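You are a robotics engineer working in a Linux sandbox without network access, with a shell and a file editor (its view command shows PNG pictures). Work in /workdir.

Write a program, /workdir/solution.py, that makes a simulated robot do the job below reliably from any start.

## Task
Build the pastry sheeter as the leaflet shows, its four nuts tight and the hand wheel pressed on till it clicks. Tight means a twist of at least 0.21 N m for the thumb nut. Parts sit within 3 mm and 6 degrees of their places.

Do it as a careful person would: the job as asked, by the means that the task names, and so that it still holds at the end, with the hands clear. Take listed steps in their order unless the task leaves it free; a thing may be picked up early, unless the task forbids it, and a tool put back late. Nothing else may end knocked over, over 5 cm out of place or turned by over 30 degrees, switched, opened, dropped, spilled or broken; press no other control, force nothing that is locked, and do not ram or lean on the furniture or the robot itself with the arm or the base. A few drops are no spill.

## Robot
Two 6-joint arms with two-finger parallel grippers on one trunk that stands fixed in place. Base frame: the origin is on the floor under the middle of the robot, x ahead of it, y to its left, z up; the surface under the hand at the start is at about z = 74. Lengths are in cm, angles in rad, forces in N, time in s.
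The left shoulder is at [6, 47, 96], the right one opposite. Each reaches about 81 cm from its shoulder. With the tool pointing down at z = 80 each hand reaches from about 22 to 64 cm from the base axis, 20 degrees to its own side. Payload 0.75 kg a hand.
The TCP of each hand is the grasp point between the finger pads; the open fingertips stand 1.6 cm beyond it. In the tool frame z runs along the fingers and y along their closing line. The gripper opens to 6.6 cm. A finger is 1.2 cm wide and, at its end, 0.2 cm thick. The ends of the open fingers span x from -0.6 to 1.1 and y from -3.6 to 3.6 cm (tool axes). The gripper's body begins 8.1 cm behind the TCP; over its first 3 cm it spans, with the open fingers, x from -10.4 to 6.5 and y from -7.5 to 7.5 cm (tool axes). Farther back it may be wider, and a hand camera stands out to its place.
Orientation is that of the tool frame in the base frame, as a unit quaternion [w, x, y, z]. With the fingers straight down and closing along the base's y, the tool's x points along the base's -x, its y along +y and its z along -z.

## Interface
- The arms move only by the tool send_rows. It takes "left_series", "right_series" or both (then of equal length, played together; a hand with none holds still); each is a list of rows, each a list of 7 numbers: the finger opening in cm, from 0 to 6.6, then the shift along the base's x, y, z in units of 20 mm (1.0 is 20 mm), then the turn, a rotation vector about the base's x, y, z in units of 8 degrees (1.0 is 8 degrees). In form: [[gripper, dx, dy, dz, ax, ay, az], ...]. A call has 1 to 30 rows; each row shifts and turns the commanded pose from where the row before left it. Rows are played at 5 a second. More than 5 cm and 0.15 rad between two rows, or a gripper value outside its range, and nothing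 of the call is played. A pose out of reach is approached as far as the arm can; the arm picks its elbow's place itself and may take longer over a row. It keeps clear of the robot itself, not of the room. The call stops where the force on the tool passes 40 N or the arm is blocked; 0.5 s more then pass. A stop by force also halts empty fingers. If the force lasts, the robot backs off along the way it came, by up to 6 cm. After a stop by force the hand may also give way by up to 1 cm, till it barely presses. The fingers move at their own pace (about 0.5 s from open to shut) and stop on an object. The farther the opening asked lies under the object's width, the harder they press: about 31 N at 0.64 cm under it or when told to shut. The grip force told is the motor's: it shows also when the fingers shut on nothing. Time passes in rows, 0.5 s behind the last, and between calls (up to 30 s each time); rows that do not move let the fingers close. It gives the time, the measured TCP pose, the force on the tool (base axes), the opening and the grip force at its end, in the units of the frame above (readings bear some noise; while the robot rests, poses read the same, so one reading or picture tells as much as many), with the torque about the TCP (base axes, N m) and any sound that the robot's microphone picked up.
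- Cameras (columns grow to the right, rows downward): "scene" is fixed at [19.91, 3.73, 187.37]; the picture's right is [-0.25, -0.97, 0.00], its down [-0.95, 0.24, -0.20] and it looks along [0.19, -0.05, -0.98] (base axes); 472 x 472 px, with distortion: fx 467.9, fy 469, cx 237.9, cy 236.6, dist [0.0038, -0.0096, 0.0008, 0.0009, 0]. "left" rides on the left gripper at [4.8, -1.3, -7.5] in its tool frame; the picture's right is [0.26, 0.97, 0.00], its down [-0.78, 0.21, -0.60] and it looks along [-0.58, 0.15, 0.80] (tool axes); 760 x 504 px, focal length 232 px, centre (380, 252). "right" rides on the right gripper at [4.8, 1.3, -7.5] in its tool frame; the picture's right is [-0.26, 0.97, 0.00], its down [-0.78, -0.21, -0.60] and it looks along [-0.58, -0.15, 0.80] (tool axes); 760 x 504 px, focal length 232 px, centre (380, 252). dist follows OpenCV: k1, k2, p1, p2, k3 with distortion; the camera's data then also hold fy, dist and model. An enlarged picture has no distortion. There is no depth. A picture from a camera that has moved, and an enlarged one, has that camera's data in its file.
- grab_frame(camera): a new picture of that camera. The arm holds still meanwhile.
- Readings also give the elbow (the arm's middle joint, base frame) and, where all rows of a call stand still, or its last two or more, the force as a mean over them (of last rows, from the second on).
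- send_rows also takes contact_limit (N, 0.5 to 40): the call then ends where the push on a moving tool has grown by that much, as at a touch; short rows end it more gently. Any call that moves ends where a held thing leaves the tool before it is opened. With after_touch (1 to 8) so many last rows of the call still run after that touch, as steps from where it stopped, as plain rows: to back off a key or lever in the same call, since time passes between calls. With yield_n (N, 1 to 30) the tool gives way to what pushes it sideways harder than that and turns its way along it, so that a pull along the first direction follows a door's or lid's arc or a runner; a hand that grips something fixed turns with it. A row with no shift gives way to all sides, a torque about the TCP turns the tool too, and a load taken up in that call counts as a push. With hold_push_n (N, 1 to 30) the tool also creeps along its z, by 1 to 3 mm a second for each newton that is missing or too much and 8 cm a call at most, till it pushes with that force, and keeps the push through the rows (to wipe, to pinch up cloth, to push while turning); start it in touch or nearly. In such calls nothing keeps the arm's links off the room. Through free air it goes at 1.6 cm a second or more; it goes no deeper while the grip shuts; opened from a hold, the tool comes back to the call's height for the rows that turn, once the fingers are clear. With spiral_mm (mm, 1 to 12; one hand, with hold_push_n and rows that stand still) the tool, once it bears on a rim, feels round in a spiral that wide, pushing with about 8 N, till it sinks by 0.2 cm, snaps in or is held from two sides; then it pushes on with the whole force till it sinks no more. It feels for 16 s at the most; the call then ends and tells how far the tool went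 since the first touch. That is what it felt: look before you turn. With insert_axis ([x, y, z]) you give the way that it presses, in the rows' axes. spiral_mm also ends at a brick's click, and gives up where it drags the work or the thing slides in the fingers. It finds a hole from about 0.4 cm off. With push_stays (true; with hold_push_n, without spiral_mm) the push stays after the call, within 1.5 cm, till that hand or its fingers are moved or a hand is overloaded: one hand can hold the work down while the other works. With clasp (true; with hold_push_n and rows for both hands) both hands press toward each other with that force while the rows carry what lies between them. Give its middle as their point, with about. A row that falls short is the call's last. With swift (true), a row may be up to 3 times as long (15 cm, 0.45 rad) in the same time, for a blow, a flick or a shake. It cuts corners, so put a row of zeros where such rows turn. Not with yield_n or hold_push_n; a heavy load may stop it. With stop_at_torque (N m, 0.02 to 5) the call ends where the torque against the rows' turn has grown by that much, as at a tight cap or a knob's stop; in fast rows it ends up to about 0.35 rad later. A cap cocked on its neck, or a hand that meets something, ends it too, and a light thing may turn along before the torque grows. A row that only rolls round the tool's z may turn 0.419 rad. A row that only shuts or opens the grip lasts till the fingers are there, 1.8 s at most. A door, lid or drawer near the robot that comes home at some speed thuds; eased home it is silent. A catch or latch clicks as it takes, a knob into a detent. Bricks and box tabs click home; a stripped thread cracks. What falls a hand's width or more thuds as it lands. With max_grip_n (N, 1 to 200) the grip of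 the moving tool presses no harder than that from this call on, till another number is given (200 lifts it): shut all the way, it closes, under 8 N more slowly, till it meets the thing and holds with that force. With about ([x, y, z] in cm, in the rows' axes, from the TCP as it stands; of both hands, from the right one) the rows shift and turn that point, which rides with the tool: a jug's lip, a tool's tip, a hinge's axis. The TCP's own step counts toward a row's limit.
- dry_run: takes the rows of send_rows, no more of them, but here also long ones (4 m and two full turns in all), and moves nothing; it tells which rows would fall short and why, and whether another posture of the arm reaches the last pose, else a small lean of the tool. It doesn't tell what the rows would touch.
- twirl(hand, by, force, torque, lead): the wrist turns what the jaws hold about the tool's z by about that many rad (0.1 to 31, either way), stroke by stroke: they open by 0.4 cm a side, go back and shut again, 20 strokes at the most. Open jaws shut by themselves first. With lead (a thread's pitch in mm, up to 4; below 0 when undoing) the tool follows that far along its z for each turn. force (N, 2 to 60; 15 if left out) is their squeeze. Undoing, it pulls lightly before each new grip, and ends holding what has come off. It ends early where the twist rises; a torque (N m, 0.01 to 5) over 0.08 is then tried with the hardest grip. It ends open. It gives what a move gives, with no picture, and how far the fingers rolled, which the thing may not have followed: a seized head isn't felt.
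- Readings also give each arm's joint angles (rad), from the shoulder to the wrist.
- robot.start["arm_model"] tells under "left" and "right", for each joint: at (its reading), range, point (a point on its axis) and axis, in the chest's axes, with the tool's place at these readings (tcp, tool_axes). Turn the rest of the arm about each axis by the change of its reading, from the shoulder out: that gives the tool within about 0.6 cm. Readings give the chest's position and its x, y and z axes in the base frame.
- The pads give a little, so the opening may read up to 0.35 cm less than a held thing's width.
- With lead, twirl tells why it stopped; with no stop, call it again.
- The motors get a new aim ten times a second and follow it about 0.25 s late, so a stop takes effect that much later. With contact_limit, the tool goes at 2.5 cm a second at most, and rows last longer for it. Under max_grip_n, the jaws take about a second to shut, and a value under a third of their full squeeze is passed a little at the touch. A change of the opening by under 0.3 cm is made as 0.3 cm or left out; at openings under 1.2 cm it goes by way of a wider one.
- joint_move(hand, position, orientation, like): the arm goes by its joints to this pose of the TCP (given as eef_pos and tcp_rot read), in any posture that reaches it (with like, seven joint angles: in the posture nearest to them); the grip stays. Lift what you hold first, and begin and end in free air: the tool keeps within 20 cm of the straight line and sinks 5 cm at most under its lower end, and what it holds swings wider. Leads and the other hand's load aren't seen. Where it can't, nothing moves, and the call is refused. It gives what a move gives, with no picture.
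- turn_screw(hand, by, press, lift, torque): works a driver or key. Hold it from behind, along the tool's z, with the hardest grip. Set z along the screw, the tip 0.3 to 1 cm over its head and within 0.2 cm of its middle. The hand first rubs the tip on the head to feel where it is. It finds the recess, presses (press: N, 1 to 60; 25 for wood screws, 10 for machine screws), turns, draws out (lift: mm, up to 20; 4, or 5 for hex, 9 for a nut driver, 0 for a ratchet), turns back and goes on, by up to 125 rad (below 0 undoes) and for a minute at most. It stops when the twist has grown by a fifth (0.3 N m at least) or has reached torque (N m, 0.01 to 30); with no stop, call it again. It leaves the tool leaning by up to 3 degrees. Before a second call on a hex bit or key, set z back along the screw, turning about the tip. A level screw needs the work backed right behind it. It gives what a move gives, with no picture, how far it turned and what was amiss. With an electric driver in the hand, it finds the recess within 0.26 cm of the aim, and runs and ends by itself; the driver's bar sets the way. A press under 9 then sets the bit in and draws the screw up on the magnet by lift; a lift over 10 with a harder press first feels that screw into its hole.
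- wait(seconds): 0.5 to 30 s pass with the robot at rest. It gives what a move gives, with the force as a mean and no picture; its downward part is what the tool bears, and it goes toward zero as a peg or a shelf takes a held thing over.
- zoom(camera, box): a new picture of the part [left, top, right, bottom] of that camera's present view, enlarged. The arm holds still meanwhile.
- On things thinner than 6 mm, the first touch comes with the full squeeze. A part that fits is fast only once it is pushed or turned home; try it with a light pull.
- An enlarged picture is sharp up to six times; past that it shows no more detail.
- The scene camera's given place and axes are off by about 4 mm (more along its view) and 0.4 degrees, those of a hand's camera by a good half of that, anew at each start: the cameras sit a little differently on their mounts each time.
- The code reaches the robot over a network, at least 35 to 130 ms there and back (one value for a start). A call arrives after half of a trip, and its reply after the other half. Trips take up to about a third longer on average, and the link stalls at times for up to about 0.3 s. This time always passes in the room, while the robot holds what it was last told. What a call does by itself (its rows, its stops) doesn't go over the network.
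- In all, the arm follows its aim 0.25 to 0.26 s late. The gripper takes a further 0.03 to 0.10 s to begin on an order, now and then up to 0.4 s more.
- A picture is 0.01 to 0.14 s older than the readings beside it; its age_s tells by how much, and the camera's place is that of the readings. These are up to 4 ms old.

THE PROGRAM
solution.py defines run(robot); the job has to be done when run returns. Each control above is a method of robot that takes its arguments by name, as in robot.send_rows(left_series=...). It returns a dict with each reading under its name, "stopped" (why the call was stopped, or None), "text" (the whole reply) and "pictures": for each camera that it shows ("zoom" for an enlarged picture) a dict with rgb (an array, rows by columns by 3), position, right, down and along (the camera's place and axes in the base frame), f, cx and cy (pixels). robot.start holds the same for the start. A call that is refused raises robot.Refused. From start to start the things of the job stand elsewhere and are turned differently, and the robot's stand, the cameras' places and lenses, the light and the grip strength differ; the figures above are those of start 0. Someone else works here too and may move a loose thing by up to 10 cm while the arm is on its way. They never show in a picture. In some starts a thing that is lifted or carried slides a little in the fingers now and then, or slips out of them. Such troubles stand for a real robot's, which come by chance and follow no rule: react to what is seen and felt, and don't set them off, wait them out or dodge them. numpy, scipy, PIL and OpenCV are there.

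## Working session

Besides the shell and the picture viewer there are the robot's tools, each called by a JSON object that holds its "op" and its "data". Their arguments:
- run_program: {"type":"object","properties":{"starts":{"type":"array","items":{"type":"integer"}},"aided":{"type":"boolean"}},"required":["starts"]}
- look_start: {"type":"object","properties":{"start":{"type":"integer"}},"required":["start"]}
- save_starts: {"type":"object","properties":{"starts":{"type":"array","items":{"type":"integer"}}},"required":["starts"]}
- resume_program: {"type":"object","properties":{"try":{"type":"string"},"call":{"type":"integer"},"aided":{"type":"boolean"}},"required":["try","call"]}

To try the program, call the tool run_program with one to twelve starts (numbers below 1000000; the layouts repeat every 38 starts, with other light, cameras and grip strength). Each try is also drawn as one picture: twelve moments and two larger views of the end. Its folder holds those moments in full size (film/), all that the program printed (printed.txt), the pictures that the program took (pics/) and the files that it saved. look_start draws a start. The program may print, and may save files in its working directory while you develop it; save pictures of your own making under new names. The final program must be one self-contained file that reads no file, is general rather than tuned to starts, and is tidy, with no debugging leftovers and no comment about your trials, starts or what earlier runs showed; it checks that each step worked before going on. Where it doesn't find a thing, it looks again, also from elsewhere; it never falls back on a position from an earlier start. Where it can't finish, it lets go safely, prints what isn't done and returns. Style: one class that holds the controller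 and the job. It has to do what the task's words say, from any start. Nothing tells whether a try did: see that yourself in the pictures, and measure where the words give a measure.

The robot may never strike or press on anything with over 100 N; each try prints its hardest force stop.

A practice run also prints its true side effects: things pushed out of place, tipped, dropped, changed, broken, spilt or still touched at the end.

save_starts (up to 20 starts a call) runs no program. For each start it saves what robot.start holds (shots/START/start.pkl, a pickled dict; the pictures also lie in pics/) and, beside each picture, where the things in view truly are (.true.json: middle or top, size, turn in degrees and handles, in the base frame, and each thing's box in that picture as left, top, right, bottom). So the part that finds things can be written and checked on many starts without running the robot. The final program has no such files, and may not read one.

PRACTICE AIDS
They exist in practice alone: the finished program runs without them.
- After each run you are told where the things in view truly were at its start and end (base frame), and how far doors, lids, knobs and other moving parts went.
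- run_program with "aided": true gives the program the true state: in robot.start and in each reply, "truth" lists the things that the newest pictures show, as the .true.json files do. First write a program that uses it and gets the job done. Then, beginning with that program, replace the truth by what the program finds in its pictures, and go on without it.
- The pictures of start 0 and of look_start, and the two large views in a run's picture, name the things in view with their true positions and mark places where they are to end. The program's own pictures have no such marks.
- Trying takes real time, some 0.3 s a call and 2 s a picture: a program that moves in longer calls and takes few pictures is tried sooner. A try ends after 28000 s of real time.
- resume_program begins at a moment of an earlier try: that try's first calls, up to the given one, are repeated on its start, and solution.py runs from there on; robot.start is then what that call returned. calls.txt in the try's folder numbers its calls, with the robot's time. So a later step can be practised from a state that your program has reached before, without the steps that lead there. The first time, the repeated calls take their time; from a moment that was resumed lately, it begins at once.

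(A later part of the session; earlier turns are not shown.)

View /workdir/pics/m.png

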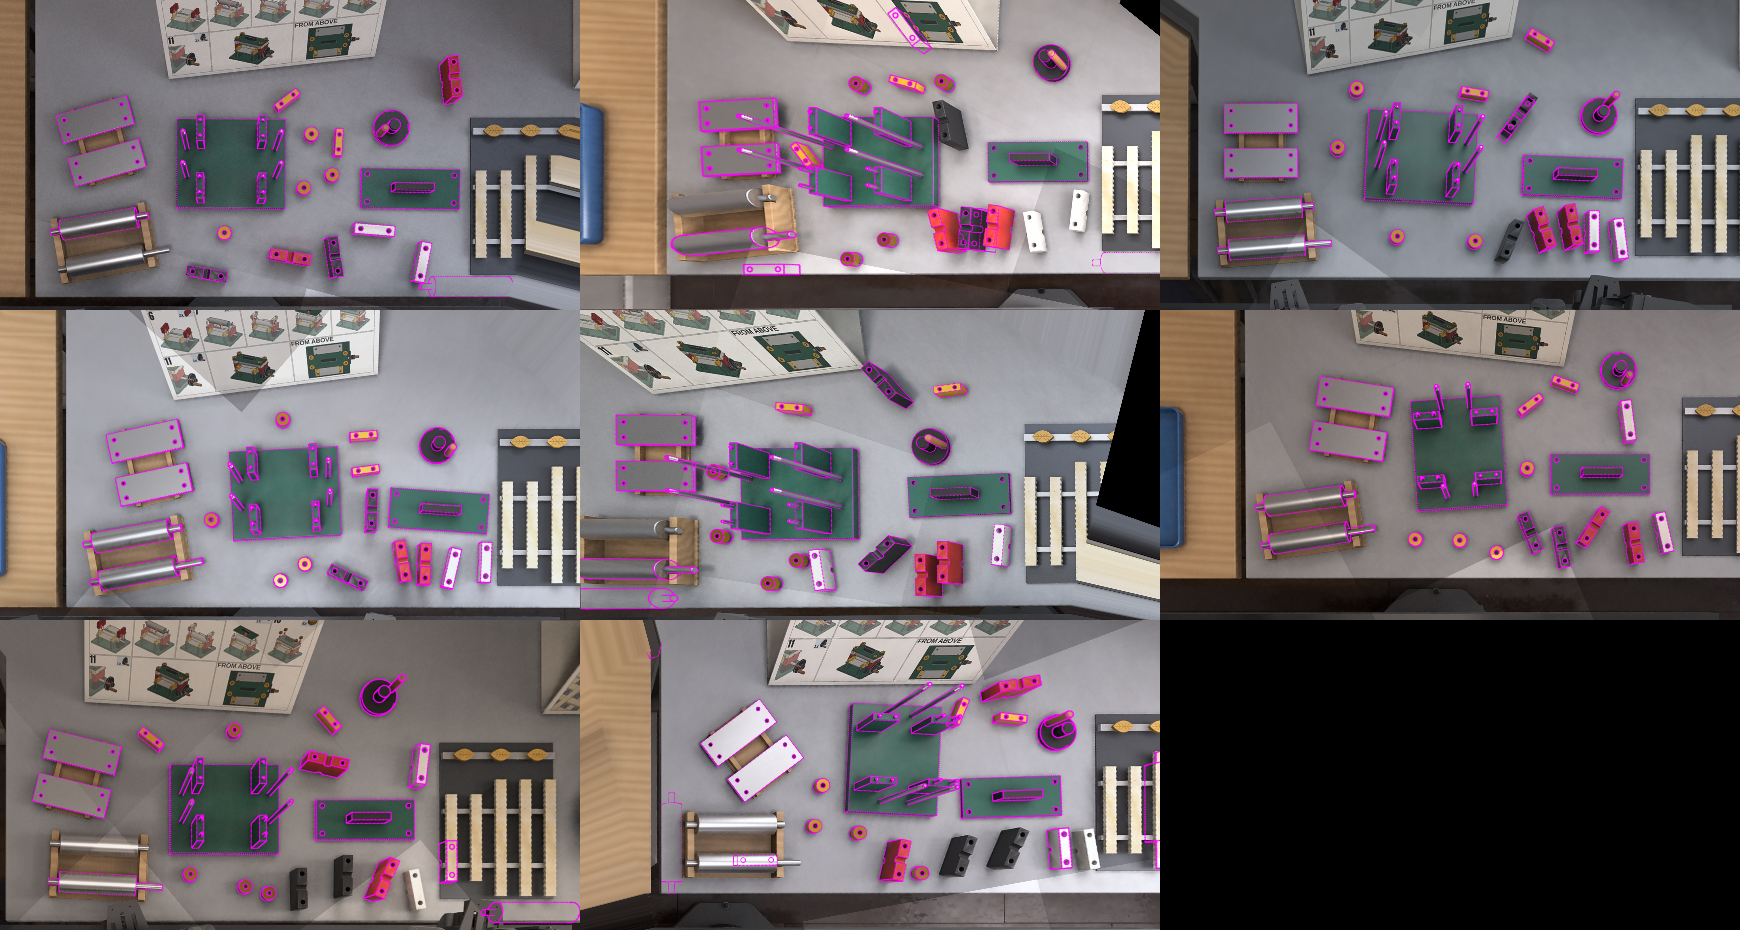

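```bash
cd /workdir && ls . src dev && cat mk.sh && cat src/a_geometry.py
```

```text
.:
dev
mk.sh
pics
runs
shots
solution.py
src
start0

dev:
Ts.pkl
__pycache__
armfit.py
ba.py
calib.py
exp.py
fitall.py
fits.pkl
gm.py
job.py
kin.py
meas.py
meas2.py
models.py
mont.py
parts.py
tfind.py
vis.py

src:
a_geometry.py
b_sheeter.py
c_vision.py
d_motion.py
#!/bin/sh
cat /workdir/src/[a-z]_*.py > /workdir/dev/job.py
"""Builds the pastry sheeter with both arms.

Every part is an edge model that is fitted to the pictures.  The arms calibrate
themselves on the sheeter's base, and each grasp, hand-over and insertion is
chosen for reach and clearance.  Lengths are in cm, poses are 4 x 4 matrices.
"""
from functools import lru_cache
from itertools import product
from types import SimpleNamespace as Record

import cv2
import numpy as np
from scipy.optimize import least_squares
from scipy.spatial import ConvexHull
from scipy.spatial.transform import Rotation

TABLE = 74.0
WORK_AREA = ((17.0, 79.0), (-68.0, 48.0))
UP = np.array([0.0, 0.0, 1.0])
inverse = np.linalg.inv
length = np.linalg.norm


# ---------------------------------------------------------------- poses

def frame(rotation=np.eye(3), position=(0, 0, 0)):
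    pose = np.eye(4)
    pose[:3, :3], pose[:3, 3] = rotation, position
    return pose


def shift(x, y, z):
    return frame(position=(x, y, z))


def spin(axis, angle):
    """Turn about axis 0, 1 or 2 by one angle or an array of them, in rad."""
    pose = np.tile(np.eye(4), np.shape(angle) + (1, 1))
    i, j = (axis + 1) % 3, (axis + 2) % 3
    pose[..., i, i] = pose[..., j, j] = np.cos(angle)
    pose[..., j, i], pose[..., i, j] = np.sin(angle), -np.sin(angle)
    return pose


def turn(axis, degrees):
    return spin(axis, np.radians(degrees))


def lifted(pose, height, way=UP):
    """The pose moved along a direction by one distance or an array of them."""
    moved = pose + np.zeros(np.shape(height) + (1, 1))
    moved[..., :3, 3] += np.multiply.outer(height, way)
    return moved


def carry(pose, points):
    return points @ np.swapaxes(pose[..., :3, :3], -1, -2) + pose[..., None, :3, 3]


def to_vector(pose):
    return np.r_[Rotation.from_matrix(pose[:3, :3]).as_rotvec(), pose[:3, 3]]


def to_pose(vector):
    return frame(Rotation.from_rotvec(vector[:3]).as_matrix(), vector[3:])


def apart(a, b):
    """Distance and angle (degrees) between two poses."""
    step = to_vector(inverse(a) @ b)
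    return length(step[3:]), np.degrees(length(step[:3]))


def upright(pose, height):
    """The level pose with the same heading, at the given height."""
    return shift(*pose[:2, 3], height) @ spin(2, np.arctan2(pose[1, 0], pose[0, 0]))


# ---------------------------------------------------------------- the arms

SHOULDER = {"left": np.array([6.0, 47.0, 96.0]), "right": np.array([6.0, -47.0, 96.0])}
JOINT_SIGNS = {"left": np.array([-1, 1, 1, -1, 1, -1]), "right": np.ones(6)}
UPPER_ARM, FOREARM, HAND_LENGTH = (5.955, 0.0, 30.0), 30.0, 19.98
JOINT_LIMITS = np.array([[-2.0, -1.2, 0.5, -2.6, 0.3, -2.95], [2.0, 1.2, 2.9, 2.6, 2.1, 2.95]])
JOINT_LEVERS = np.array([50.0, 50.0, 35.0, 20.0, 20.0, 8.0])
FULL_STRETCH = 59.2
FINGERS_DOWN = turn(1, 180)
PAD = np.array([0.25, 0.0, 0.9])
WIDEST = 6.6


def arm_frames(side, joints):
    """Poses of the elbow, the wrist and the tool."""
    q = np.moveaxis(joints, -1, 0)
    elbow = shift(*SHOULDER[side]) @ spin(2, q[0]) @ spin(1, q[1]) @ shift(*UPPER_ARM)
    wrist = elbow @ spin(1, q[2]) @ shift(0, 0, FOREARM) @ spin(2, q[3]) @ spin(1, q[4])
    return elbow, wrist, wrist @ spin(2, q[5]) @ shift(0, 0, HAND_LENGTH)


def tool_at(side, joints):
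    return arm_frames(side, joints)[2]


def joints_for(side, tool, limit=FULL_STRETCH + 0.4):
    """Joint angles for tool poses, and the stretch from shoulder to wrist that they ask for."""
    x, y, z = np.moveaxis(tool[..., :3, 3] - HAND_LENGTH * tool[..., :3, 2] - SHOULDER[side], -1, 0)
    upper, crook = length(UPPER_ARM), np.arctan2(UPPER_ARM[0], UPPER_ARM[2])
    waist, stretch = np.arctan2(y, x), np.sqrt(x * x + y * y + z * z)
    bend = np.arccos((np.clip(stretch, 5, limit) ** 2 - upper ** 2 - FOREARM ** 2) / (2 * upper * FOREARM))
    pitch = np.arctan2(np.hypot(x, y), z) - np.arctan2(FOREARM * np.sin(bend), upper + FOREARM * np.cos(bend))
    rest = spin(1, -pitch - bend) @ spin(2, -waist) @ tool
    joints = (waist, pitch - crook, bend + crook, np.arctan2(rest[..., 1, 2], rest[..., 0, 2]),
              np.arccos(np.clip(rest[..., 2, 2], -1, 1)), np.arctan2(rest[..., 2, 1], -rest[..., 2, 0]))
    return np.stack(joints, -1), stretch


def joint_play(side, joints, load):
    """Middle and half width of the band in which a joint's command may lie without moving it."""
    places = [pose[:3, 3] - SHOULDER[side] for pose in arm_frames(side, joints)]
    elbow, wrist, tool = (p[0] * np.cos(joints[0]) + p[1] * np.sin(joints[0]) for p in places)
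    on_shoulder = 0.30 * elbow + 0.25 * wrist + (0.09 + 0.5 * load) * tool
    on_elbow = 0.14 * (wrist - elbow) + (0.05 + 0.5 * load) * (tool - elbow)
    middle = np.array([0, -on_shoulder, -on_elbow, 0, 0, 0])
    half = np.array([2.8, 8 + 0.5 * abs(on_shoulder), 4.5 + 0.6 * abs(on_elbow), 3.5, 4.5, 2.5])
    return middle / 1000, half / 1000


# ---------------------------------------------------------------- shapes

def sketch(**fields):
    """A shape: visible edges (points, tangents, radii, weights) and convex solids (planes, corners, dots)."""
    empty = dict(points=(0, 3), tangents=(0, 3), radii=(0,), weights=(0,),
                 planes=(0, 10, 4), bounds=(0, 4), corners=(0, 3), dots=(0, 3))
    return Record(**{name: np.asarray(fields.get(name, np.zeros(size)), float) for name, size in empty.items()})


def join(*shapes):
    return Record(**{name: np.concatenate([vars(s)[name] for s in shapes]) for name in vars(sketch())})


def moved(shape, pose):
    rotation = pose[:3, :3].T
    normals = shape.planes[..., :3] @ rotation
    offsets = shape.planes[..., 3:] - normals @ pose[:3, 3:]
    return sketch(points=carry(pose, shape.points), tangents=shape.tangents @ rotation, radii=shape.radii,
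                  weights=shape.weights, planes=np.concatenate([normals, offsets], -1),
                  bounds=np.c_[carry(pose, shape.bounds[:, :3]), shape.bounds[:, 3]],
                  corners=carry(pose, shape.corners), dots=carry(pose, shape.dots))


def line(a, b, radius=0.0, weight=1.0):
    """A straight edge; with a radius, one outline of the cylinder round it."""
    a, b = np.asarray(a, float), np.asarray(b, float)
    size = length(b - a)
    count = int(size / (0.2 + size / 100)) + 1
    return sketch(points=a + np.outer((np.arange(count) + 0.5) / count, b - a), radii=[radius] * count,
                  tangents=[(b - a) / size] * count, weights=[weight] * count)


def ring(centre, axis, radius, arc=(0, 360), weight=1.0):
    count = int(max(18, radius * 30) * (arc[1] - arc[0]) / 360)
    turns = turn(axis, arc[0] + (np.arange(count) + 0.5) / count * (arc[1] - arc[0]))
    return sketch(points=centre + radius * turns[:, :3, (axis + 1) % 3], tangents=turns[:, :3, (axis + 2) % 3],
                  radii=[0] * count, weights=[weight] * count)


def solid(first, second):
    """The convex body between two polygons with the same number of corners."""
    corners = np.r_[first, second].astype(float)
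    planes = ConvexHull(corners).equations
    planes = planes[np.unique(planes.round(4) + 0.0, axis=0, return_index=True)[1]]
    ends = zip(np.r_[first, first, second], np.r_[second, np.roll(first, 1, 0), np.roll(second, 1, 0)])
    dots = np.concatenate([np.linspace(a, b, int(length(b - a) / 0.9) + 2) for a, b in ends])
    middle = corners.mean(0)
    return sketch(planes=[np.resize(planes, (10, 4))], corners=np.resize(corners, (16, 3)),
                  dots=np.unique(dots, axis=0), bounds=[np.r_[middle, length(corners - middle, axis=1).max()]])


def rectangle(xs, ys, z):
    return np.array([(xs[0], ys[0], z), (xs[1], ys[0], z), (xs[1], ys[1], z), (xs[0], ys[1], z)])


def slab(xs, ys, zs):
    return solid(rectangle(xs, ys, zs[0]), rectangle(xs, ys, zs[1]))


def box(xs, ys, zs):
    low, high = rectangle(xs, ys, zs[0]), rectangle(xs, ys, zs[1])
    ends = zip(np.r_[low, low, high], np.r_[high, np.roll(low, 1, 0), np.roll(high, 1, 0)])
    return join(solid(low, high), *(line(a, b) for a, b in ends))


def rod(centre, axis, radius, span, rims=(None, None), weight=1.0):
    """A cylinder; rims gives the radii of the rings seen at its ends (0: none, None: its own)."""
    ends = [np.array(centre, float) + along * np.eye(3)[axis] for along in span]
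    octagon = radius * turn(axis, np.arange(8) * 45)[:, :3, (axis + 1) % 3]
    rings = [ring(end, axis, rim or radius, weight=weight) for end, rim in zip(ends, rims) if rim != 0]
    outlines = [line(*ends, sign * radius, weight) for sign in (1, -1)]
    return join(solid(ends[0] + octagon, ends[1] + octagon), *rings, *outlines)


def drilled(size, holes, radius):
    x, y, z = size
    return join(box((-x / 2, x / 2), (-y / 2, y / 2), (0, z)),
                *(ring((*hole, level), 2, radius) for hole in holes for level in (0, z)))


def bearing_block(height, grooves):
    shape = drilled((8.0, 2.0, height), [(2.8, 0), (-2.8, 0)], 0.48)
    for level in grooves:
        cut = (np.abs(shape.points[:, 0]) < 0.65) & (np.abs(shape.points[:, 2] - level) < 0.1)
        shape.weights[cut] = 0
        arc = (90, 270) if level else (-90, 90)
        shape = join(shape, *(ring((0, y, level), 1, 0.625, arc, 2) for y in (1, -1)),
                     *(line((x, -1, level), (x, 1, level)) for x in (0.625, -0.625)))
    return shape


def roller(stub):
    extension = [rod((0, 0, 0), 0, 0.6, (9.8, stub), (0, None), 4)] if stub > 9.8 else []
    return join(rod((0, 0, 0), 0, 2.0, (-7.5, 7.5)), rod((0, 0, 0), 0, 0.6, (-9.8, -7.5), (None, 0), 2),
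                rod((0, 0, 0), 0, 0.6, (7.5, 9.8), (0, 0 if extension else None), 2), *extension)


@lru_cache
def gripper(opening):
    half = opening / 2
    pieces = [slab((-2.8, 2.5), (-7.6, 7.6), (-10.3, -7.4)), slab((4.0, 6.4), (-2.4, 2.4), (-9.2, -6.9)),
              slab((-7.5, 2.0), (-2.0, 2.0), (-14.0, -11.0)), slab((-3.5, 3.5), (-3.5, 3.5), (-23.0, -14.0)),
              solid(*(np.array([(-10.5, y, -9.4), (-6.0, y, -11.0), (-7.5, y, -14.0), (-11.4, y, -12.3)])
                      for y in (-2.3, 2.3)))]
    for sign in (1, -1):
        root = sign * (half + 0.35), sign * (half + 2.75)
        tip = rectangle((-0.4, 0.9), (sign * half, sign * (half + 0.22)), 1.6)
        pieces += [solid(tip, rectangle((-2.4, 2.6), root, -4.0)), slab((-2.8, 2.8), root, (-7.4, -4.0))]
    return join(*pieces)


def depth_outside(points, planes):
    """How far each point lies outside the nearest of the solids."""
    flat = planes.transpose(1, 0, 2).reshape(-1, 4).astype(np.float32)
    heights = flat[:, :3] @ points.T.astype(np.float32) + flat[:, 3:]
    return heights.reshape(10, len(planes), -1).max(0).min(0)


def clearance(shape, poses, world, care=3.0):
    """The gap between the shape at each pose and the world's solids or the table, at most care."""
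    dots = carry(poses, shape.dots)
    gaps = np.minimum(dots[..., 2] - TABLE, care)
    low, high = dots.min((0, 1)) - care, dots.max((0, 1)) + care
    middles, radii = world.bounds[:, :3], world.bounds[:, 3]
    near = length(middles - np.clip(middles, low, high), axis=1) < radii
    if near.any():
        inside = dots[..., 2] < world.corners[:, 2].max() + care
        gaps[inside] = np.minimum(gaps[inside], depth_outside(dots[inside], world.planes[near]))
    gaps = gaps.min(1)
    corners = world.corners[((world.corners > low) & (world.corners < high)).all(1)]
    if len(corners):
        local = carry(inverse(poses), corners).reshape(-1, 3)
        gaps = np.minimum(gaps, depth_outside(local, shape.planes).reshape(len(poses), -1).min(1))
    return gaps
```

```bash
cd /workdir && cat src/b_sheeter.py src/c_vision.py
```

```text
# ---------------------------------------------------------------- the sheeter

PLATE, POST_TOP, SUPPORT_TOP = 1.3, 14.25, 6.9
POSTS = list(product((8.8, -8.8), (2.8, -2.8)))


def sheeter_base():
    """The base; its feed side, with the long pegs, is towards -y and its hand wheel towards +x."""
    pieces = [box((-10.95, 10.95), (-8.95, 8.95), (0, PLATE))]
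    for x, y in POSTS:
        pieces += [rod((x, y, 0), 2, 0.395, (PLATE, POST_TOP - 0.1), (0, 0)), ring((x, y, POST_TOP), 2, 0.29)]
    for x, (y, top) in product((6.0, -6.0), ((-5.5, 8.7), (5.5, 7.3))):
        pieces.append(box((x - 0.67, x + 0.67), (y - 2.47, y + 2.47), (PLATE, SUPPORT_TOP - 0.03)))
        for peg in (y - 1.5, y + 1.5):
            pieces += [rod((x, peg, 0), 2, 0.29, (SUPPORT_TOP, top - 0.1), (0, 0), 2),
                       ring((x, peg, top), 2, 0.22, weight=2)]
    return join(*pieces)


def grasps(points, width, yaws=(0, 180), leans=range(-50, 51, 10), heft=0.1):
    """Tool poses in a part's frame that put the pads on the points, leaning about the closing line."""
    return [Record(pose=shift(*point) @ turn(2, yaw) @ turn(1, lean) @ FINGERS_DOWN @ shift(*-PAD), width=width,
                   cost=(lean / 30) ** 2 + heft * point[0] ** 2)
            for point, yaw, lean in product(points, yaws, leans)]


def kind(name, shape, colour, face, holds, count=2, alike=turn(2, [0, 180]), headings=(0,), rest=0.0, stand=None,
         mass=0.0):
    """A kind of part.

    face is the height of its outline as seen from above, alike are the turns that leave it the same, headings
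    those that leave only its outline the same, and rest is its height on its stand.
    """
    return Record(name=name, shape=shape, colour=colour, face=face, grasps=holds, count=count, alike=alike,
                  headings=headings, rest=rest, stand=stand, mass=mass)


def block_kind(colour, height, grooves):
    points = [(x, 0, height - 1.0) for x in (-2.8, -1.5, 0, 1.5, 2.8)]
    return kind(colour + " block", bearing_block(height, grooves), colour, height, grasps(points, 2.0))


def roller_kind(name, stub):
    cradle = join(*(slab((x - 0.7, x + 0.7), (-3.8, 3.8), (-3.0, 0.8)) for x in (8.4, -8.4)))
    ends = (0,) if stub > 9.8 else (0, 180)
    alike = np.array([turn(2, end) @ turn(0, roll) for end in ends for roll in range(0, 360, 10)])
    holds = grasps([(x, 0, 0) for x in (-3, -1.5, 0, 1.5, 3)], 4.0, heft=0.4)
    return kind(name, roller(stub), "steel", 0.0, holds, 1, alike, (0, 180), 3.0, cradle, 0.3)


BASE = kind("base", sheeter_base(), "green", PLATE, [], 1, turn(2, [0]), (0, 180))
BRIDGE = kind("bridge plate", join(drilled((20.0, 8.0, 0.6), POSTS, 0.48), box((-3.9, 3.9), (-0.75, 0.75), (0.6, 3.0))),
              "green", 0.6, grasps([(x, 0, 1.8) for x in (-2.4, -1.2, 0, 1.2, 2.4)], 1.5, heft=0.4), 1, mass=0.2)
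BED = kind("dough bed", drilled((14.8, 5.8, 0.5), list(product((6, -6), (1.5, -1.5))), 0.38), "steel", 0.5,
           grasps([(x, 0, z) for x in (-3, -1.5, 0, 1.5, 3) for z in (0.3, 0.6)], 5.8, heft=0.3), rest=1.15, mass=0.1,
           stand=join(slab((-4.8, 4.8), (-4.5, 4.5), (-1.15, -0.7)),
                      *(slab((x - 0.7, x + 0.7), (-4.5, 4.5), (-1.15, 0)) for x in (4, -4))))
LONG_ROLLER, SHORT_ROLLER = roller_kind("long-axle roller", 12.8), roller_kind("short-axle roller", 9.8)
WHEEL = kind("hand wheel", join(rod((0, 0, 0), 2, 3.5, (0, 0.7)), rod((0, 0, 0), 2, 1.16, (0.7, 2.7)),
                                rod((2.65, 0, 0), 2, 0.66, (0.7, 5.0), weight=2)), "black", 0.7,
             grasps([(0, 0, 1.9)], 2.3, range(0, 360, 15), range(-60, 61, 10)), 1, turn(2, [0]),
             range(0, 360, 12), mass=0.1)
BLACK, RED, WHITE = block_kind("black", 4.2, [4.2]), block_kind("red", 4.4, [0, 4.4]), block_kind("white", 2.4, [0])
GUIDE = kind("dough guide", drilled((5.4, 1.4, 1.8), [(1.5, 0), (-1.5, 0)], 0.38), "yellow", 1.8,
             grasps([(x, 0, 1.15) for x in (-1.5, 0, 1.5)], 1.4) + grasps([(0, 0, 1.15)], 5.4, (90, 270)))
NUT = kind("thumb nut", join(rod((0, 0, 0), 2, 1.37, (0, 1.5)), ring((0, 0, 1.5), 2, 0.49, weight=2)), "yellow", 1.5,
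           grasps([(0, 0, 1.15)], 2.75, (0,)), 4, turn(2, np.arange(0, 360, 15)))
KINDS = (BASE, BRIDGE, BED, LONG_ROLLER, SHORT_ROLLER, WHEEL, RED, BLACK, WHITE, GUIDE, NUT)


def seat(part, pose, entry, fall=0.0, way=UP, free=None):
    """A part's place on the base.  It meets its pins entry before it and may be let go up to fall before it."""
    return Record(kind=part, pose=pose, entry=entry, fall=fall, way=np.array(way, float),
                  poses=pose @ (part.alike if free is None else free))


def block_seats(part, level):
    return [seat(part, shift(x, 0, level) @ turn(2, 90), POST_TOP - level, min(4.0, POST_TOP - level - 1.2))
            for x in (8.8, -8.8)]


SEATS = [seat(BED, shift(0, 5.5, SUPPORT_TOP), 0.4), seat(BED, shift(0, -5.5, SUPPORT_TOP), 1.8, 0.6),
         *(seat(GUIDE, shift(x, -5.5, 7.4) @ turn(2, 90), 1.3, 0.3) for x in (6, -6)),
         *block_seats(BLACK, PLATE), seat(LONG_ROLLER, shift(0, 0, PLATE + 4.2), 4.0, 2.5),
         *block_seats(RED, PLATE + 4.2), seat(SHORT_ROLLER, shift(0, 0, PLATE + 8.6), 2.0, 1.0),
         *block_seats(WHITE, PLATE + 8.6), seat(BRIDGE, shift(0, 0, PLATE + 11.0), POST_TOP - PLATE - 11.0, 0.3),
         *(seat(NUT, shift(x, y, PLATE + 11.6), POST_TOP - PLATE - 11.6) for x, y in POSTS),
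         seat(WHEEL, shift(10.6, 0, PLATE + 4.2) @ turn(1, 90), 2.2, way=(1, 0, 0),
              free=turn(2, np.arange(0, 360, 15)))]


# ---------------------------------------------------------------- pictures

def camera_pose(picture):
    u, _, v = np.linalg.svd(np.c_[picture["right"], picture["down"], picture["along"]])
    return frame(u @ v, picture["position"])


def make_view(rgb, focal, centre, pose):
    """A picture ready for measuring; its blockers, in the camera's axes, hide whatever lies behind them."""
    image = cv2.GaussianBlur(rgb.astype(np.float32), (0, 0), 0.9)
    grain = length(image[::3, 2:] - image[::3, :-2], axis=2)
    return Record(rgb=rgb, image=image, focal=focal, centre=np.array(centre) - 0.5, pose=pose, blockers=sketch(),
                  size=np.array(rgb.shape[1::-1]), noise=max(0.25, np.median(grain[grain > 0])), fields={})


def pixels(view, points):
    """Where points, given in the camera's axes, appear."""
    return points[..., :2] / np.maximum(points[..., 2:], 0.1) * view.focal + view.centre


def sample(image, places):
    return cv2.remap(image, places.astype(np.float32), None, cv2.INTER_LINEAR, borderMode=cv2.BORDER_REPLICATE)


def hidden(points, shape):
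    """Which points lie behind the shape's solids; both are in the camera's axes."""
    rays = points / length(points, axis=1, keepdims=True)
    middles, radii = shape.bounds[:, :3], shape.bounds[:, 3]
    point, body = np.nonzero((middles ** 2).sum(1) - np.maximum(rays @ middles.T, 0) ** 2 < radii ** 2)
    planes = shape.planes[body]
    slope = np.einsum("ijk,ik->ij", planes[..., :3], points[point]) + 1e-9
    crossing = -(planes[..., 3] + 0.02) / slope
    enters, leaves = np.where(slope < 0, crossing, 0).max(1), np.where(slope > 0, crossing, 1).min(1)
    behind = np.zeros(len(points), bool)
    behind[point[np.maximum(enters, 0) < np.minimum(leaves, 1)]] = True
    return behind


def visible_edges(view, shape, pose):
    """The edge points of a shape that the view shows, with their pixels and their normals there."""
    local = moved(shape, inverse(view.pose) @ pose)
    sideways = np.cross(local.tangents, -local.points)
    distance = length(sideways, axis=1, keepdims=True) + 1e-9
    sideways /= distance
    radii = local.radii[:, None]
    sine = np.minimum(np.abs(radii) / distance, 1)
    points = (local.points + radii * sideways * np.sqrt(1 - sine ** 2)
              + np.abs(radii) * sine * np.cross(sideways, local.tangents))
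    places, depth = pixels(view, points), np.maximum(points[:, 2:], 0.1)
    along = local.tangents[:, :2] - points[:, :2] * local.tangents[:, 2:] / depth
    foreshortening = length(along, axis=1)
    shown = np.flatnonzero((depth[:, 0] > 2) & (foreshortening > 0.15) & (local.weights > 0)
                           & (places > 3).all(1) & (places < view.size - 4).all(1))
    for blockers in (local, view.blockers):
        shown = shown[~hidden(points[shown], blockers)]
    along = along[shown] / foreshortening[shown, None]
    return Record(points=points[shown], places=places[shown], along=along, normals=along[:, ::-1] * (-1, 1),
                  weights=local.weights[shown], span=0.12 * view.focal * foreshortening[shown] / depth[shown, 0])


def edge_peaks(view, edges, reach):
    """Offsets and strengths of the picture's edges across each edge point."""
    steps = np.arange(-reach - 2, reach + 3)
    width = np.linspace(-1, 1, 5)[:, None] * (edges.along * np.clip(edges.span, 0.7, 4)[:, None])[:, None]
    grid = (edges.places[:, None] + steps[:, None] * edges.normals[:, None])[:, :, None] + width[:, None]
    profile = sample(view.image, grid.reshape(len(grid), -1, 2)).reshape(len(grid), -1, 5, 3).mean(2)
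    slope = length(profile[:, 2:] - profile[:, :-2], axis=2)
    before, here, after = slope[:, :-2], slope[:, 1:-1], slope[:, 2:]
    peak = (here > before) & (here >= after)
    offsets = steps[2:-2] + np.where(peak, 0.5 * (before - after) / np.minimum(before - 2 * here + after, -1e-6), 0)
    strength = np.where(peak, np.maximum(here - 1.2 * view.noise, 0), 0)
    return offsets, strength / (strength + 4 * view.noise + 3)


def doubt(turns, shifts, axes=np.eye(4)):
    """Weight matrix of a pose known to so many degrees and cm about and along the given axes."""
    both = np.kron(np.eye(2), axes[:3, :3])
    return both @ np.diag(np.r_[np.radians(turns) * np.ones(3), shifts * np.ones(3)] ** -2.0) @ both.T


def nudged(pose, step):
    """The pose turned about its own origin and shifted, in the room's axes."""
    return frame(to_pose(step)[:3, :3] @ pose[:3, :3], pose[:3, 3] + step[3:])


def step_between(a, b):
    return np.r_[to_vector(b @ inverse(a))[:3], b[:3, 3] - a[:3, 3]]


def fit(view, shape, pose, prior, reaches=(10, 5, 3), expected=None):
    """Draw a shape onto the picture's edges.  The score is the share of its edges that were found."""
    expected = pose if expected is None else expected
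    for reach in reaches:
        edges = visible_edges(view, shape, pose)
        if len(edges.points) < 15:
            return Record(pose=expected, score=0.0, seen=0, weight=prior)
        offsets, strengths = edge_peaks(view, edges, reach)
        x, depth = edges.points, edges.points[:, 2:]
        pull = view.focal / depth * np.c_[edges.normals, -(edges.normals * x[:, :2]).sum(1, keepdims=True) / depth]
        pull = pull @ view.pose[:3, :3].T
        jacobian = np.c_[np.cross(carry(view.pose, x) - pose[:3, 3], pull), pull]
        back, step = step_between(pose, expected), np.zeros(6)
        for spread in np.geomspace(reach / 2, max(0.8, reach / 6), 6):
            belief = strengths * np.exp(-0.5 * ((offsets - (jacobian @ step)[:, None]) / spread) ** 2)
            total = belief.sum(1)
            weighted = jacobian.T * (0.25 * edges.weights * total / (total + 0.15) / spread ** 2)
            weight = weighted @ jacobian + prior
            step = np.linalg.solve(weight, weighted @ ((belief * offsets).sum(1) / (total + 1e-9)) + prior @ back)
        pose = nudged(pose, step)
    found = (strengths * np.exp(-0.5 * ((offsets - (jacobian @ step)[:, None]) / 1.2) ** 2)).max(1)
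    return Record(pose=pose, score=np.average(found, weights=edges.weights), seen=len(found), weight=weight)


def edge_directions(image, noise):
    """Strength (0 to 1) and direction of the edge at each pixel."""
    gx, gy = cv2.Sobel(image, -1, 1, 0, scale=0.25), cv2.Sobel(image, -1, 0, 1, scale=0.25)
    doubled = (gx * gx - gy * gy).sum(2), 2 * (gx * gy).sum(2)
    strength = np.maximum(np.sqrt(np.hypot(*doubled)) - noise, 0)
    return strength / (strength + 4 * noise + 6), 0.5 * np.arctan2(doubled[1], doubled[0])


def edge_field(view, slack):
    """For each of eight directions, how strong an edge lies within slack pixels."""
    if slack not in view.fields:
        image = cv2.GaussianBlur(view.image, (0, 0), 0.5 + slack / 5) * (1 + slack / 8)
        strength, angle = edge_directions(image, view.noise)
        disc = cv2.getStructuringElement(cv2.MORPH_ELLIPSE, (2 * slack + 1,) * 2)
        layers = (cv2.dilate(strength * np.cos(angle - k * np.pi / 8) ** 8, disc) for k in range(8))
        view.fields[slack] = np.stack([cv2.GaussianBlur(layer, (0, 0), 0.3 + slack / 2) for layer in layers])
    return view.fields[slack]


def locate(view, shape, poses, span, prior, plane=np.eye(3)[:2], tries=4):
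    """Fit a shape that lies near one of the poses, shifted by up to span within the plane."""
    scale = view.focal / length(view.pose[:3, 3] - poses[0][:3, 3])
    pitch = max(0.15, 3 / scale, span / 20)
    slack = int(np.clip(round(0.6 * pitch * scale), 1, 8))
    field, ticks = edge_field(view, slack), np.arange(-int(span / pitch), int(span / pitch) + 1) * pitch
    shifts = np.stack(np.meshgrid(ticks, ticks), -1).reshape(-1, 2) @ plane
    guesses = []
    for pose in poses:
        edges = visible_edges(view, shape, pose)
        if len(edges.points) < 15:
            continue
        some = np.linspace(0, len(edges.points) - 1, min(len(edges.points), 240)).astype(int)
        direction = np.rint(np.arctan2(*edges.normals[some].T[::-1]) / np.pi * 8).astype(int) % 8
        places = np.rint(pixels(view, edges.points[some] + (shifts @ view.pose[:3, :3])[:, None])).astype(int)
        places = np.clip(places, 0, view.size - 1)
        scores = field[direction, places[..., 1], places[..., 0]].mean(1).reshape(len(ticks), -1)
        tops = np.flatnonzero(scores >= cv2.dilate(scores, np.ones((3, 3))))
        guesses += [(scores.flat[k], shift(*shifts[k]) @ pose) for k in tops]
    guesses.sort(key=lambda guess: -guess[0])
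    reaches = (5 * slack + 6, 3 * slack + 4, 7, 4, 3)
    fits = [fit(view, shape, pose, prior, reaches) for _, pose in guesses[:tries]]
    return max(fits, key=lambda found: found.score, default=Record(pose=poses[0], score=0.0, seen=0, weight=prior))


# ---------------------------------------------------------------- finding parts on the table

CELL = 0.2
GROUND = np.stack(np.meshgrid(*(np.arange(*span, CELL) for span in WORK_AREA), indexing="ij"), -1)
ON_TABLE = doubt((0.6, 0.6, 20), (2, 2, 0.5))


def from_above(view, height):
    """The work area as a map, taking all that is seen to lie at the given height."""
    places = pixels(view, carry(inverse(view.pose), np.dstack([GROUND, np.full(GROUND.shape[:2], height)])))
    return sample(view.image, places) * ((places > 0) & (places < view.size)).all(-1, keepdims=True)


def colours(image, table):
    """How much each pixel looks like each material, from 0 to 1, judged against the table's colour."""
    ratio = np.log((image + 4) / (table + 4))
    light, red, blue = ratio.mean(-1), ratio[..., 0] - ratio[..., 1], ratio[..., 2] - ratio[..., 1]
    grey = np.interp(np.hypot(red, blue), (0.15, 0.3), (1, 0))
    return {"red": np.interp(red - np.maximum(-blue, 0), (0.1, 0.35), (0, 1)),
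            "yellow": np.interp(-blue - np.maximum(red, 0), (0.1, 0.35), (0, 1)),
            "green": np.interp(-red, (0.08, 0.22), (0, 1)),
            "black": grey * np.interp(light, (-0.55, -0.2), (1, 0)),
            "white": grey * np.interp(light, (-0.3, 0.15), (0, 1)),
            "steel": grey * np.interp(light, (-1.4, -0.8), (0, 1)),
            "wood": np.interp(np.minimum(red, -blue), (0.04, 0.14), (0, 1)) * np.interp(red, (0.6, 0.8), (1, 0)),
            "table": grey * np.interp(light, (-0.65, -0.45, 0.3, 0.45), (0, 1, 1, 0))}


def outline(shape, pose, flatten, size):
    """A mask of what a shape covers; flatten takes points in the room to the mask's columns and rows."""
    mask = np.zeros(size, np.uint8)
    corners = np.rint(16 * flatten(carry(pose, shape.corners))).astype(np.int32)
    for polygon in corners.reshape(len(shape.planes), -1, 2):
        cv2.fillConvexPoly(mask, cv2.convexHull(polygon), 255, cv2.LINE_AA, 4)
    return mask.astype(np.float32) / 255


def footprint(shape, pose):
    return outline(shape, pose, lambda points: (points[:, :2] - GROUND[0, 0])[:, ::-1] / CELL, GROUND.shape[:2]) > 0.5


def silhouette_kernels(shape, pose, ray, level, half):
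    """Weights for both edge layers and the colour layer of a shape seen along a ray."""
    mask = outline(shape, pose, lambda p: (p - (p[:, 2:] - level) * ray / ray[2])[:, 1::-1] / CELL + half,
                   (2 * half + 1,) * 2)
    soft = cv2.GaussianBlur(mask, (0, 0), 1.2)
    gx, gy = cv2.Sobel(soft, -1, 1, 0), cv2.Sobel(soft, -1, 0, 1)
    slope = np.hypot(gx, gy) + 1e-6
    rim = cv2.dilate(mask, np.ones((7, 7))) - mask
    return ((gx * gx - gy * gy) / slope / slope.sum(), 2 * gx * gy / slope / slope.sum(),
            0.5 * mask / mask.sum() - 0.15 * rim / rim.sum())


def likely_places(view, part, rest, table, free):
    """Poses at which a part's silhouette and colour match the map, the best first."""
    body = sketch(planes=part.shape.planes[:1], corners=part.shape.corners[:16])
    corners = carry(rest, body.corners)
    level, extent = corners[:, 2].mean(), length(corners[:, :2], axis=1).max()
    image = from_above(view, level)
    strength, angle = edge_directions(image, 1.5 * view.noise)
    layers = np.float32([strength * np.cos(2 * angle), strength * np.sin(2 * angle), colours(image, table)[part.colour]])
    half = int((extent + np.ptp(corners[:, 2])) / CELL) + 5
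    layers = np.pad(layers, ((0, 0), (half, half), (half, half)))
    round_body = np.ptp(length(corners[:, :2], axis=1)) < 0.01 and len(np.unique(corners, axis=0)) > 8 > 2 * extent
    yaws = [0.0] if round_body else np.arange(0, np.pi, 0.6 / extent)
    best, heading = np.zeros(free.shape), np.zeros(free.shape)
    rows, columns = 155, 145
    for i, j in product(range(0, free.shape[0], rows), range(0, free.shape[1], columns)):
        patch = np.s_[i:i + rows, j:j + columns]
        around = layers[:, i:i + rows + 2 * half, j:j + columns + 2 * half]
        if not (around[2, half:-half, half:-half] * free[patch] > 0.5).any():
            continue
        ray = np.r_[GROUND[patch].mean((0, 1)), level] - view.pose[:3, 3]
        for yaw in yaws:
            kernels = silhouette_kernels(body, spin(2, yaw) @ rest, ray, level, half)
            score = sum(cv2.matchTemplate(layer, kernel, cv2.TM_CCORR) for layer, kernel in zip(around, kernels))
            heading[patch][score > best[patch]] = yaw
            best[patch] = np.maximum(best[patch], score)
    best *= free
    tops = np.argwhere((best >= cv2.dilate(best, np.ones((11, 11)))) & (best > 0.3))
    return [shift(*GROUND[i, j], 0) @ spin(2, heading[i, j]) @ rest
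            for i, j in sorted(tops, key=lambda cell: -best[tuple(cell)])]


def colour_match(view, part, pose, table):
    """How well a part shows its own colour, and the table's or its stand's round it."""
    corners = part.shape.corners[:16]
    middle = corners.mean(0)
    spokes = np.r_[corners, (corners + np.roll(corners, 1, 0)) / 2, (corners + np.roll(corners, 8, 0)) / 2] - middle
    inner = (middle + spokes * np.linspace(0.3, 0.8, 4)[:, None, None]).reshape(-1, 3)
    outer = middle + spokes + 1.2 * spokes / length(spokes, axis=1, keepdims=True)
    shares = []
    for points, names in ((inner, [part.colour]), (outer, ["table", "wood"] if part.stand else ["table"])):
        points = carry(inverse(view.pose) @ pose, points)
        shown = ~hidden(points, view.blockers)
        looks = colours(sample(view.image, pixels(view, points)[None]), table)
        shares.append(np.max([looks[name][0] for name in names], 0)[shown].sum() / max(shown.sum(), 1))
    return np.interp(shares[0], (0.1, 0.7), (0.3, 1)) * np.interp(shares[1], (0.1, 0.55), (0.5, 1))


def poses_round(pose, degrees):
    """The pose turned about the upright through its own origin."""
    return shift(*pose[:3, 3]) @ turn(2, list(degrees)) @ frame(pose[:3, :3])


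def recognise(view, part, pose, table, span=0.8, headings=(0,)):
    """Fit a part that rests near a pose; the score counts both its edges and its colour."""
    found = locate(view, part.shape, poses_round(pose, headings), span, ON_TABLE, tries=3)
    found.score *= colour_match(view, part, found.pose, table)
    return found


def find(view, part, rest, count, table, free):
    """Fits of a kind of part on the map's free cells, the best first and none overlapping another."""
    fits = [recognise(view, part, pose, table, 1.2, part.headings)
            for pose in likely_places(view, part, rest, table, free)[:2 * count + 4]]
    free, chosen = free.copy(), []
    for found in sorted(fits, key=lambda found: -found.score):
        mask = footprint(part.shape, found.pose)
        if found.score > 0.25 and mask.any() and free[mask].mean() > 0.8:
            free[mask] = False
            chosen.append(found)
    return chosen[:count]


def counter_top(view):
    """The table's colour, the map cells that show bare table, and those that lie within its edges."""
    image = from_above(view, TABLE)
    middle = (np.abs(GROUND - (45, -8)) < (15, 42)).all(-1) & image.any(-1)
    table = np.median(image[middle], 0)
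    bare = (colours(image, table)["table"] > 0.5) & (edge_directions(image, 1.5 * view.noise)[0] < 0.45)
    _, labels = cv2.connectedComponents(cv2.erode(bare.astype(np.uint8), np.ones((3, 3))), connectivity=4)
    sizes = np.bincount(labels[middle], minlength=labels.max() + 1)
    sizes[0] = 0
    bare = sizes[labels] > 0.1 * sizes.max()
    within = cv2.fillConvexPoly(np.zeros(bare.shape, np.uint8), cv2.convexHull(cv2.findNonZero(bare.astype(np.uint8))), 1)
    return table, bare, within > 0
```

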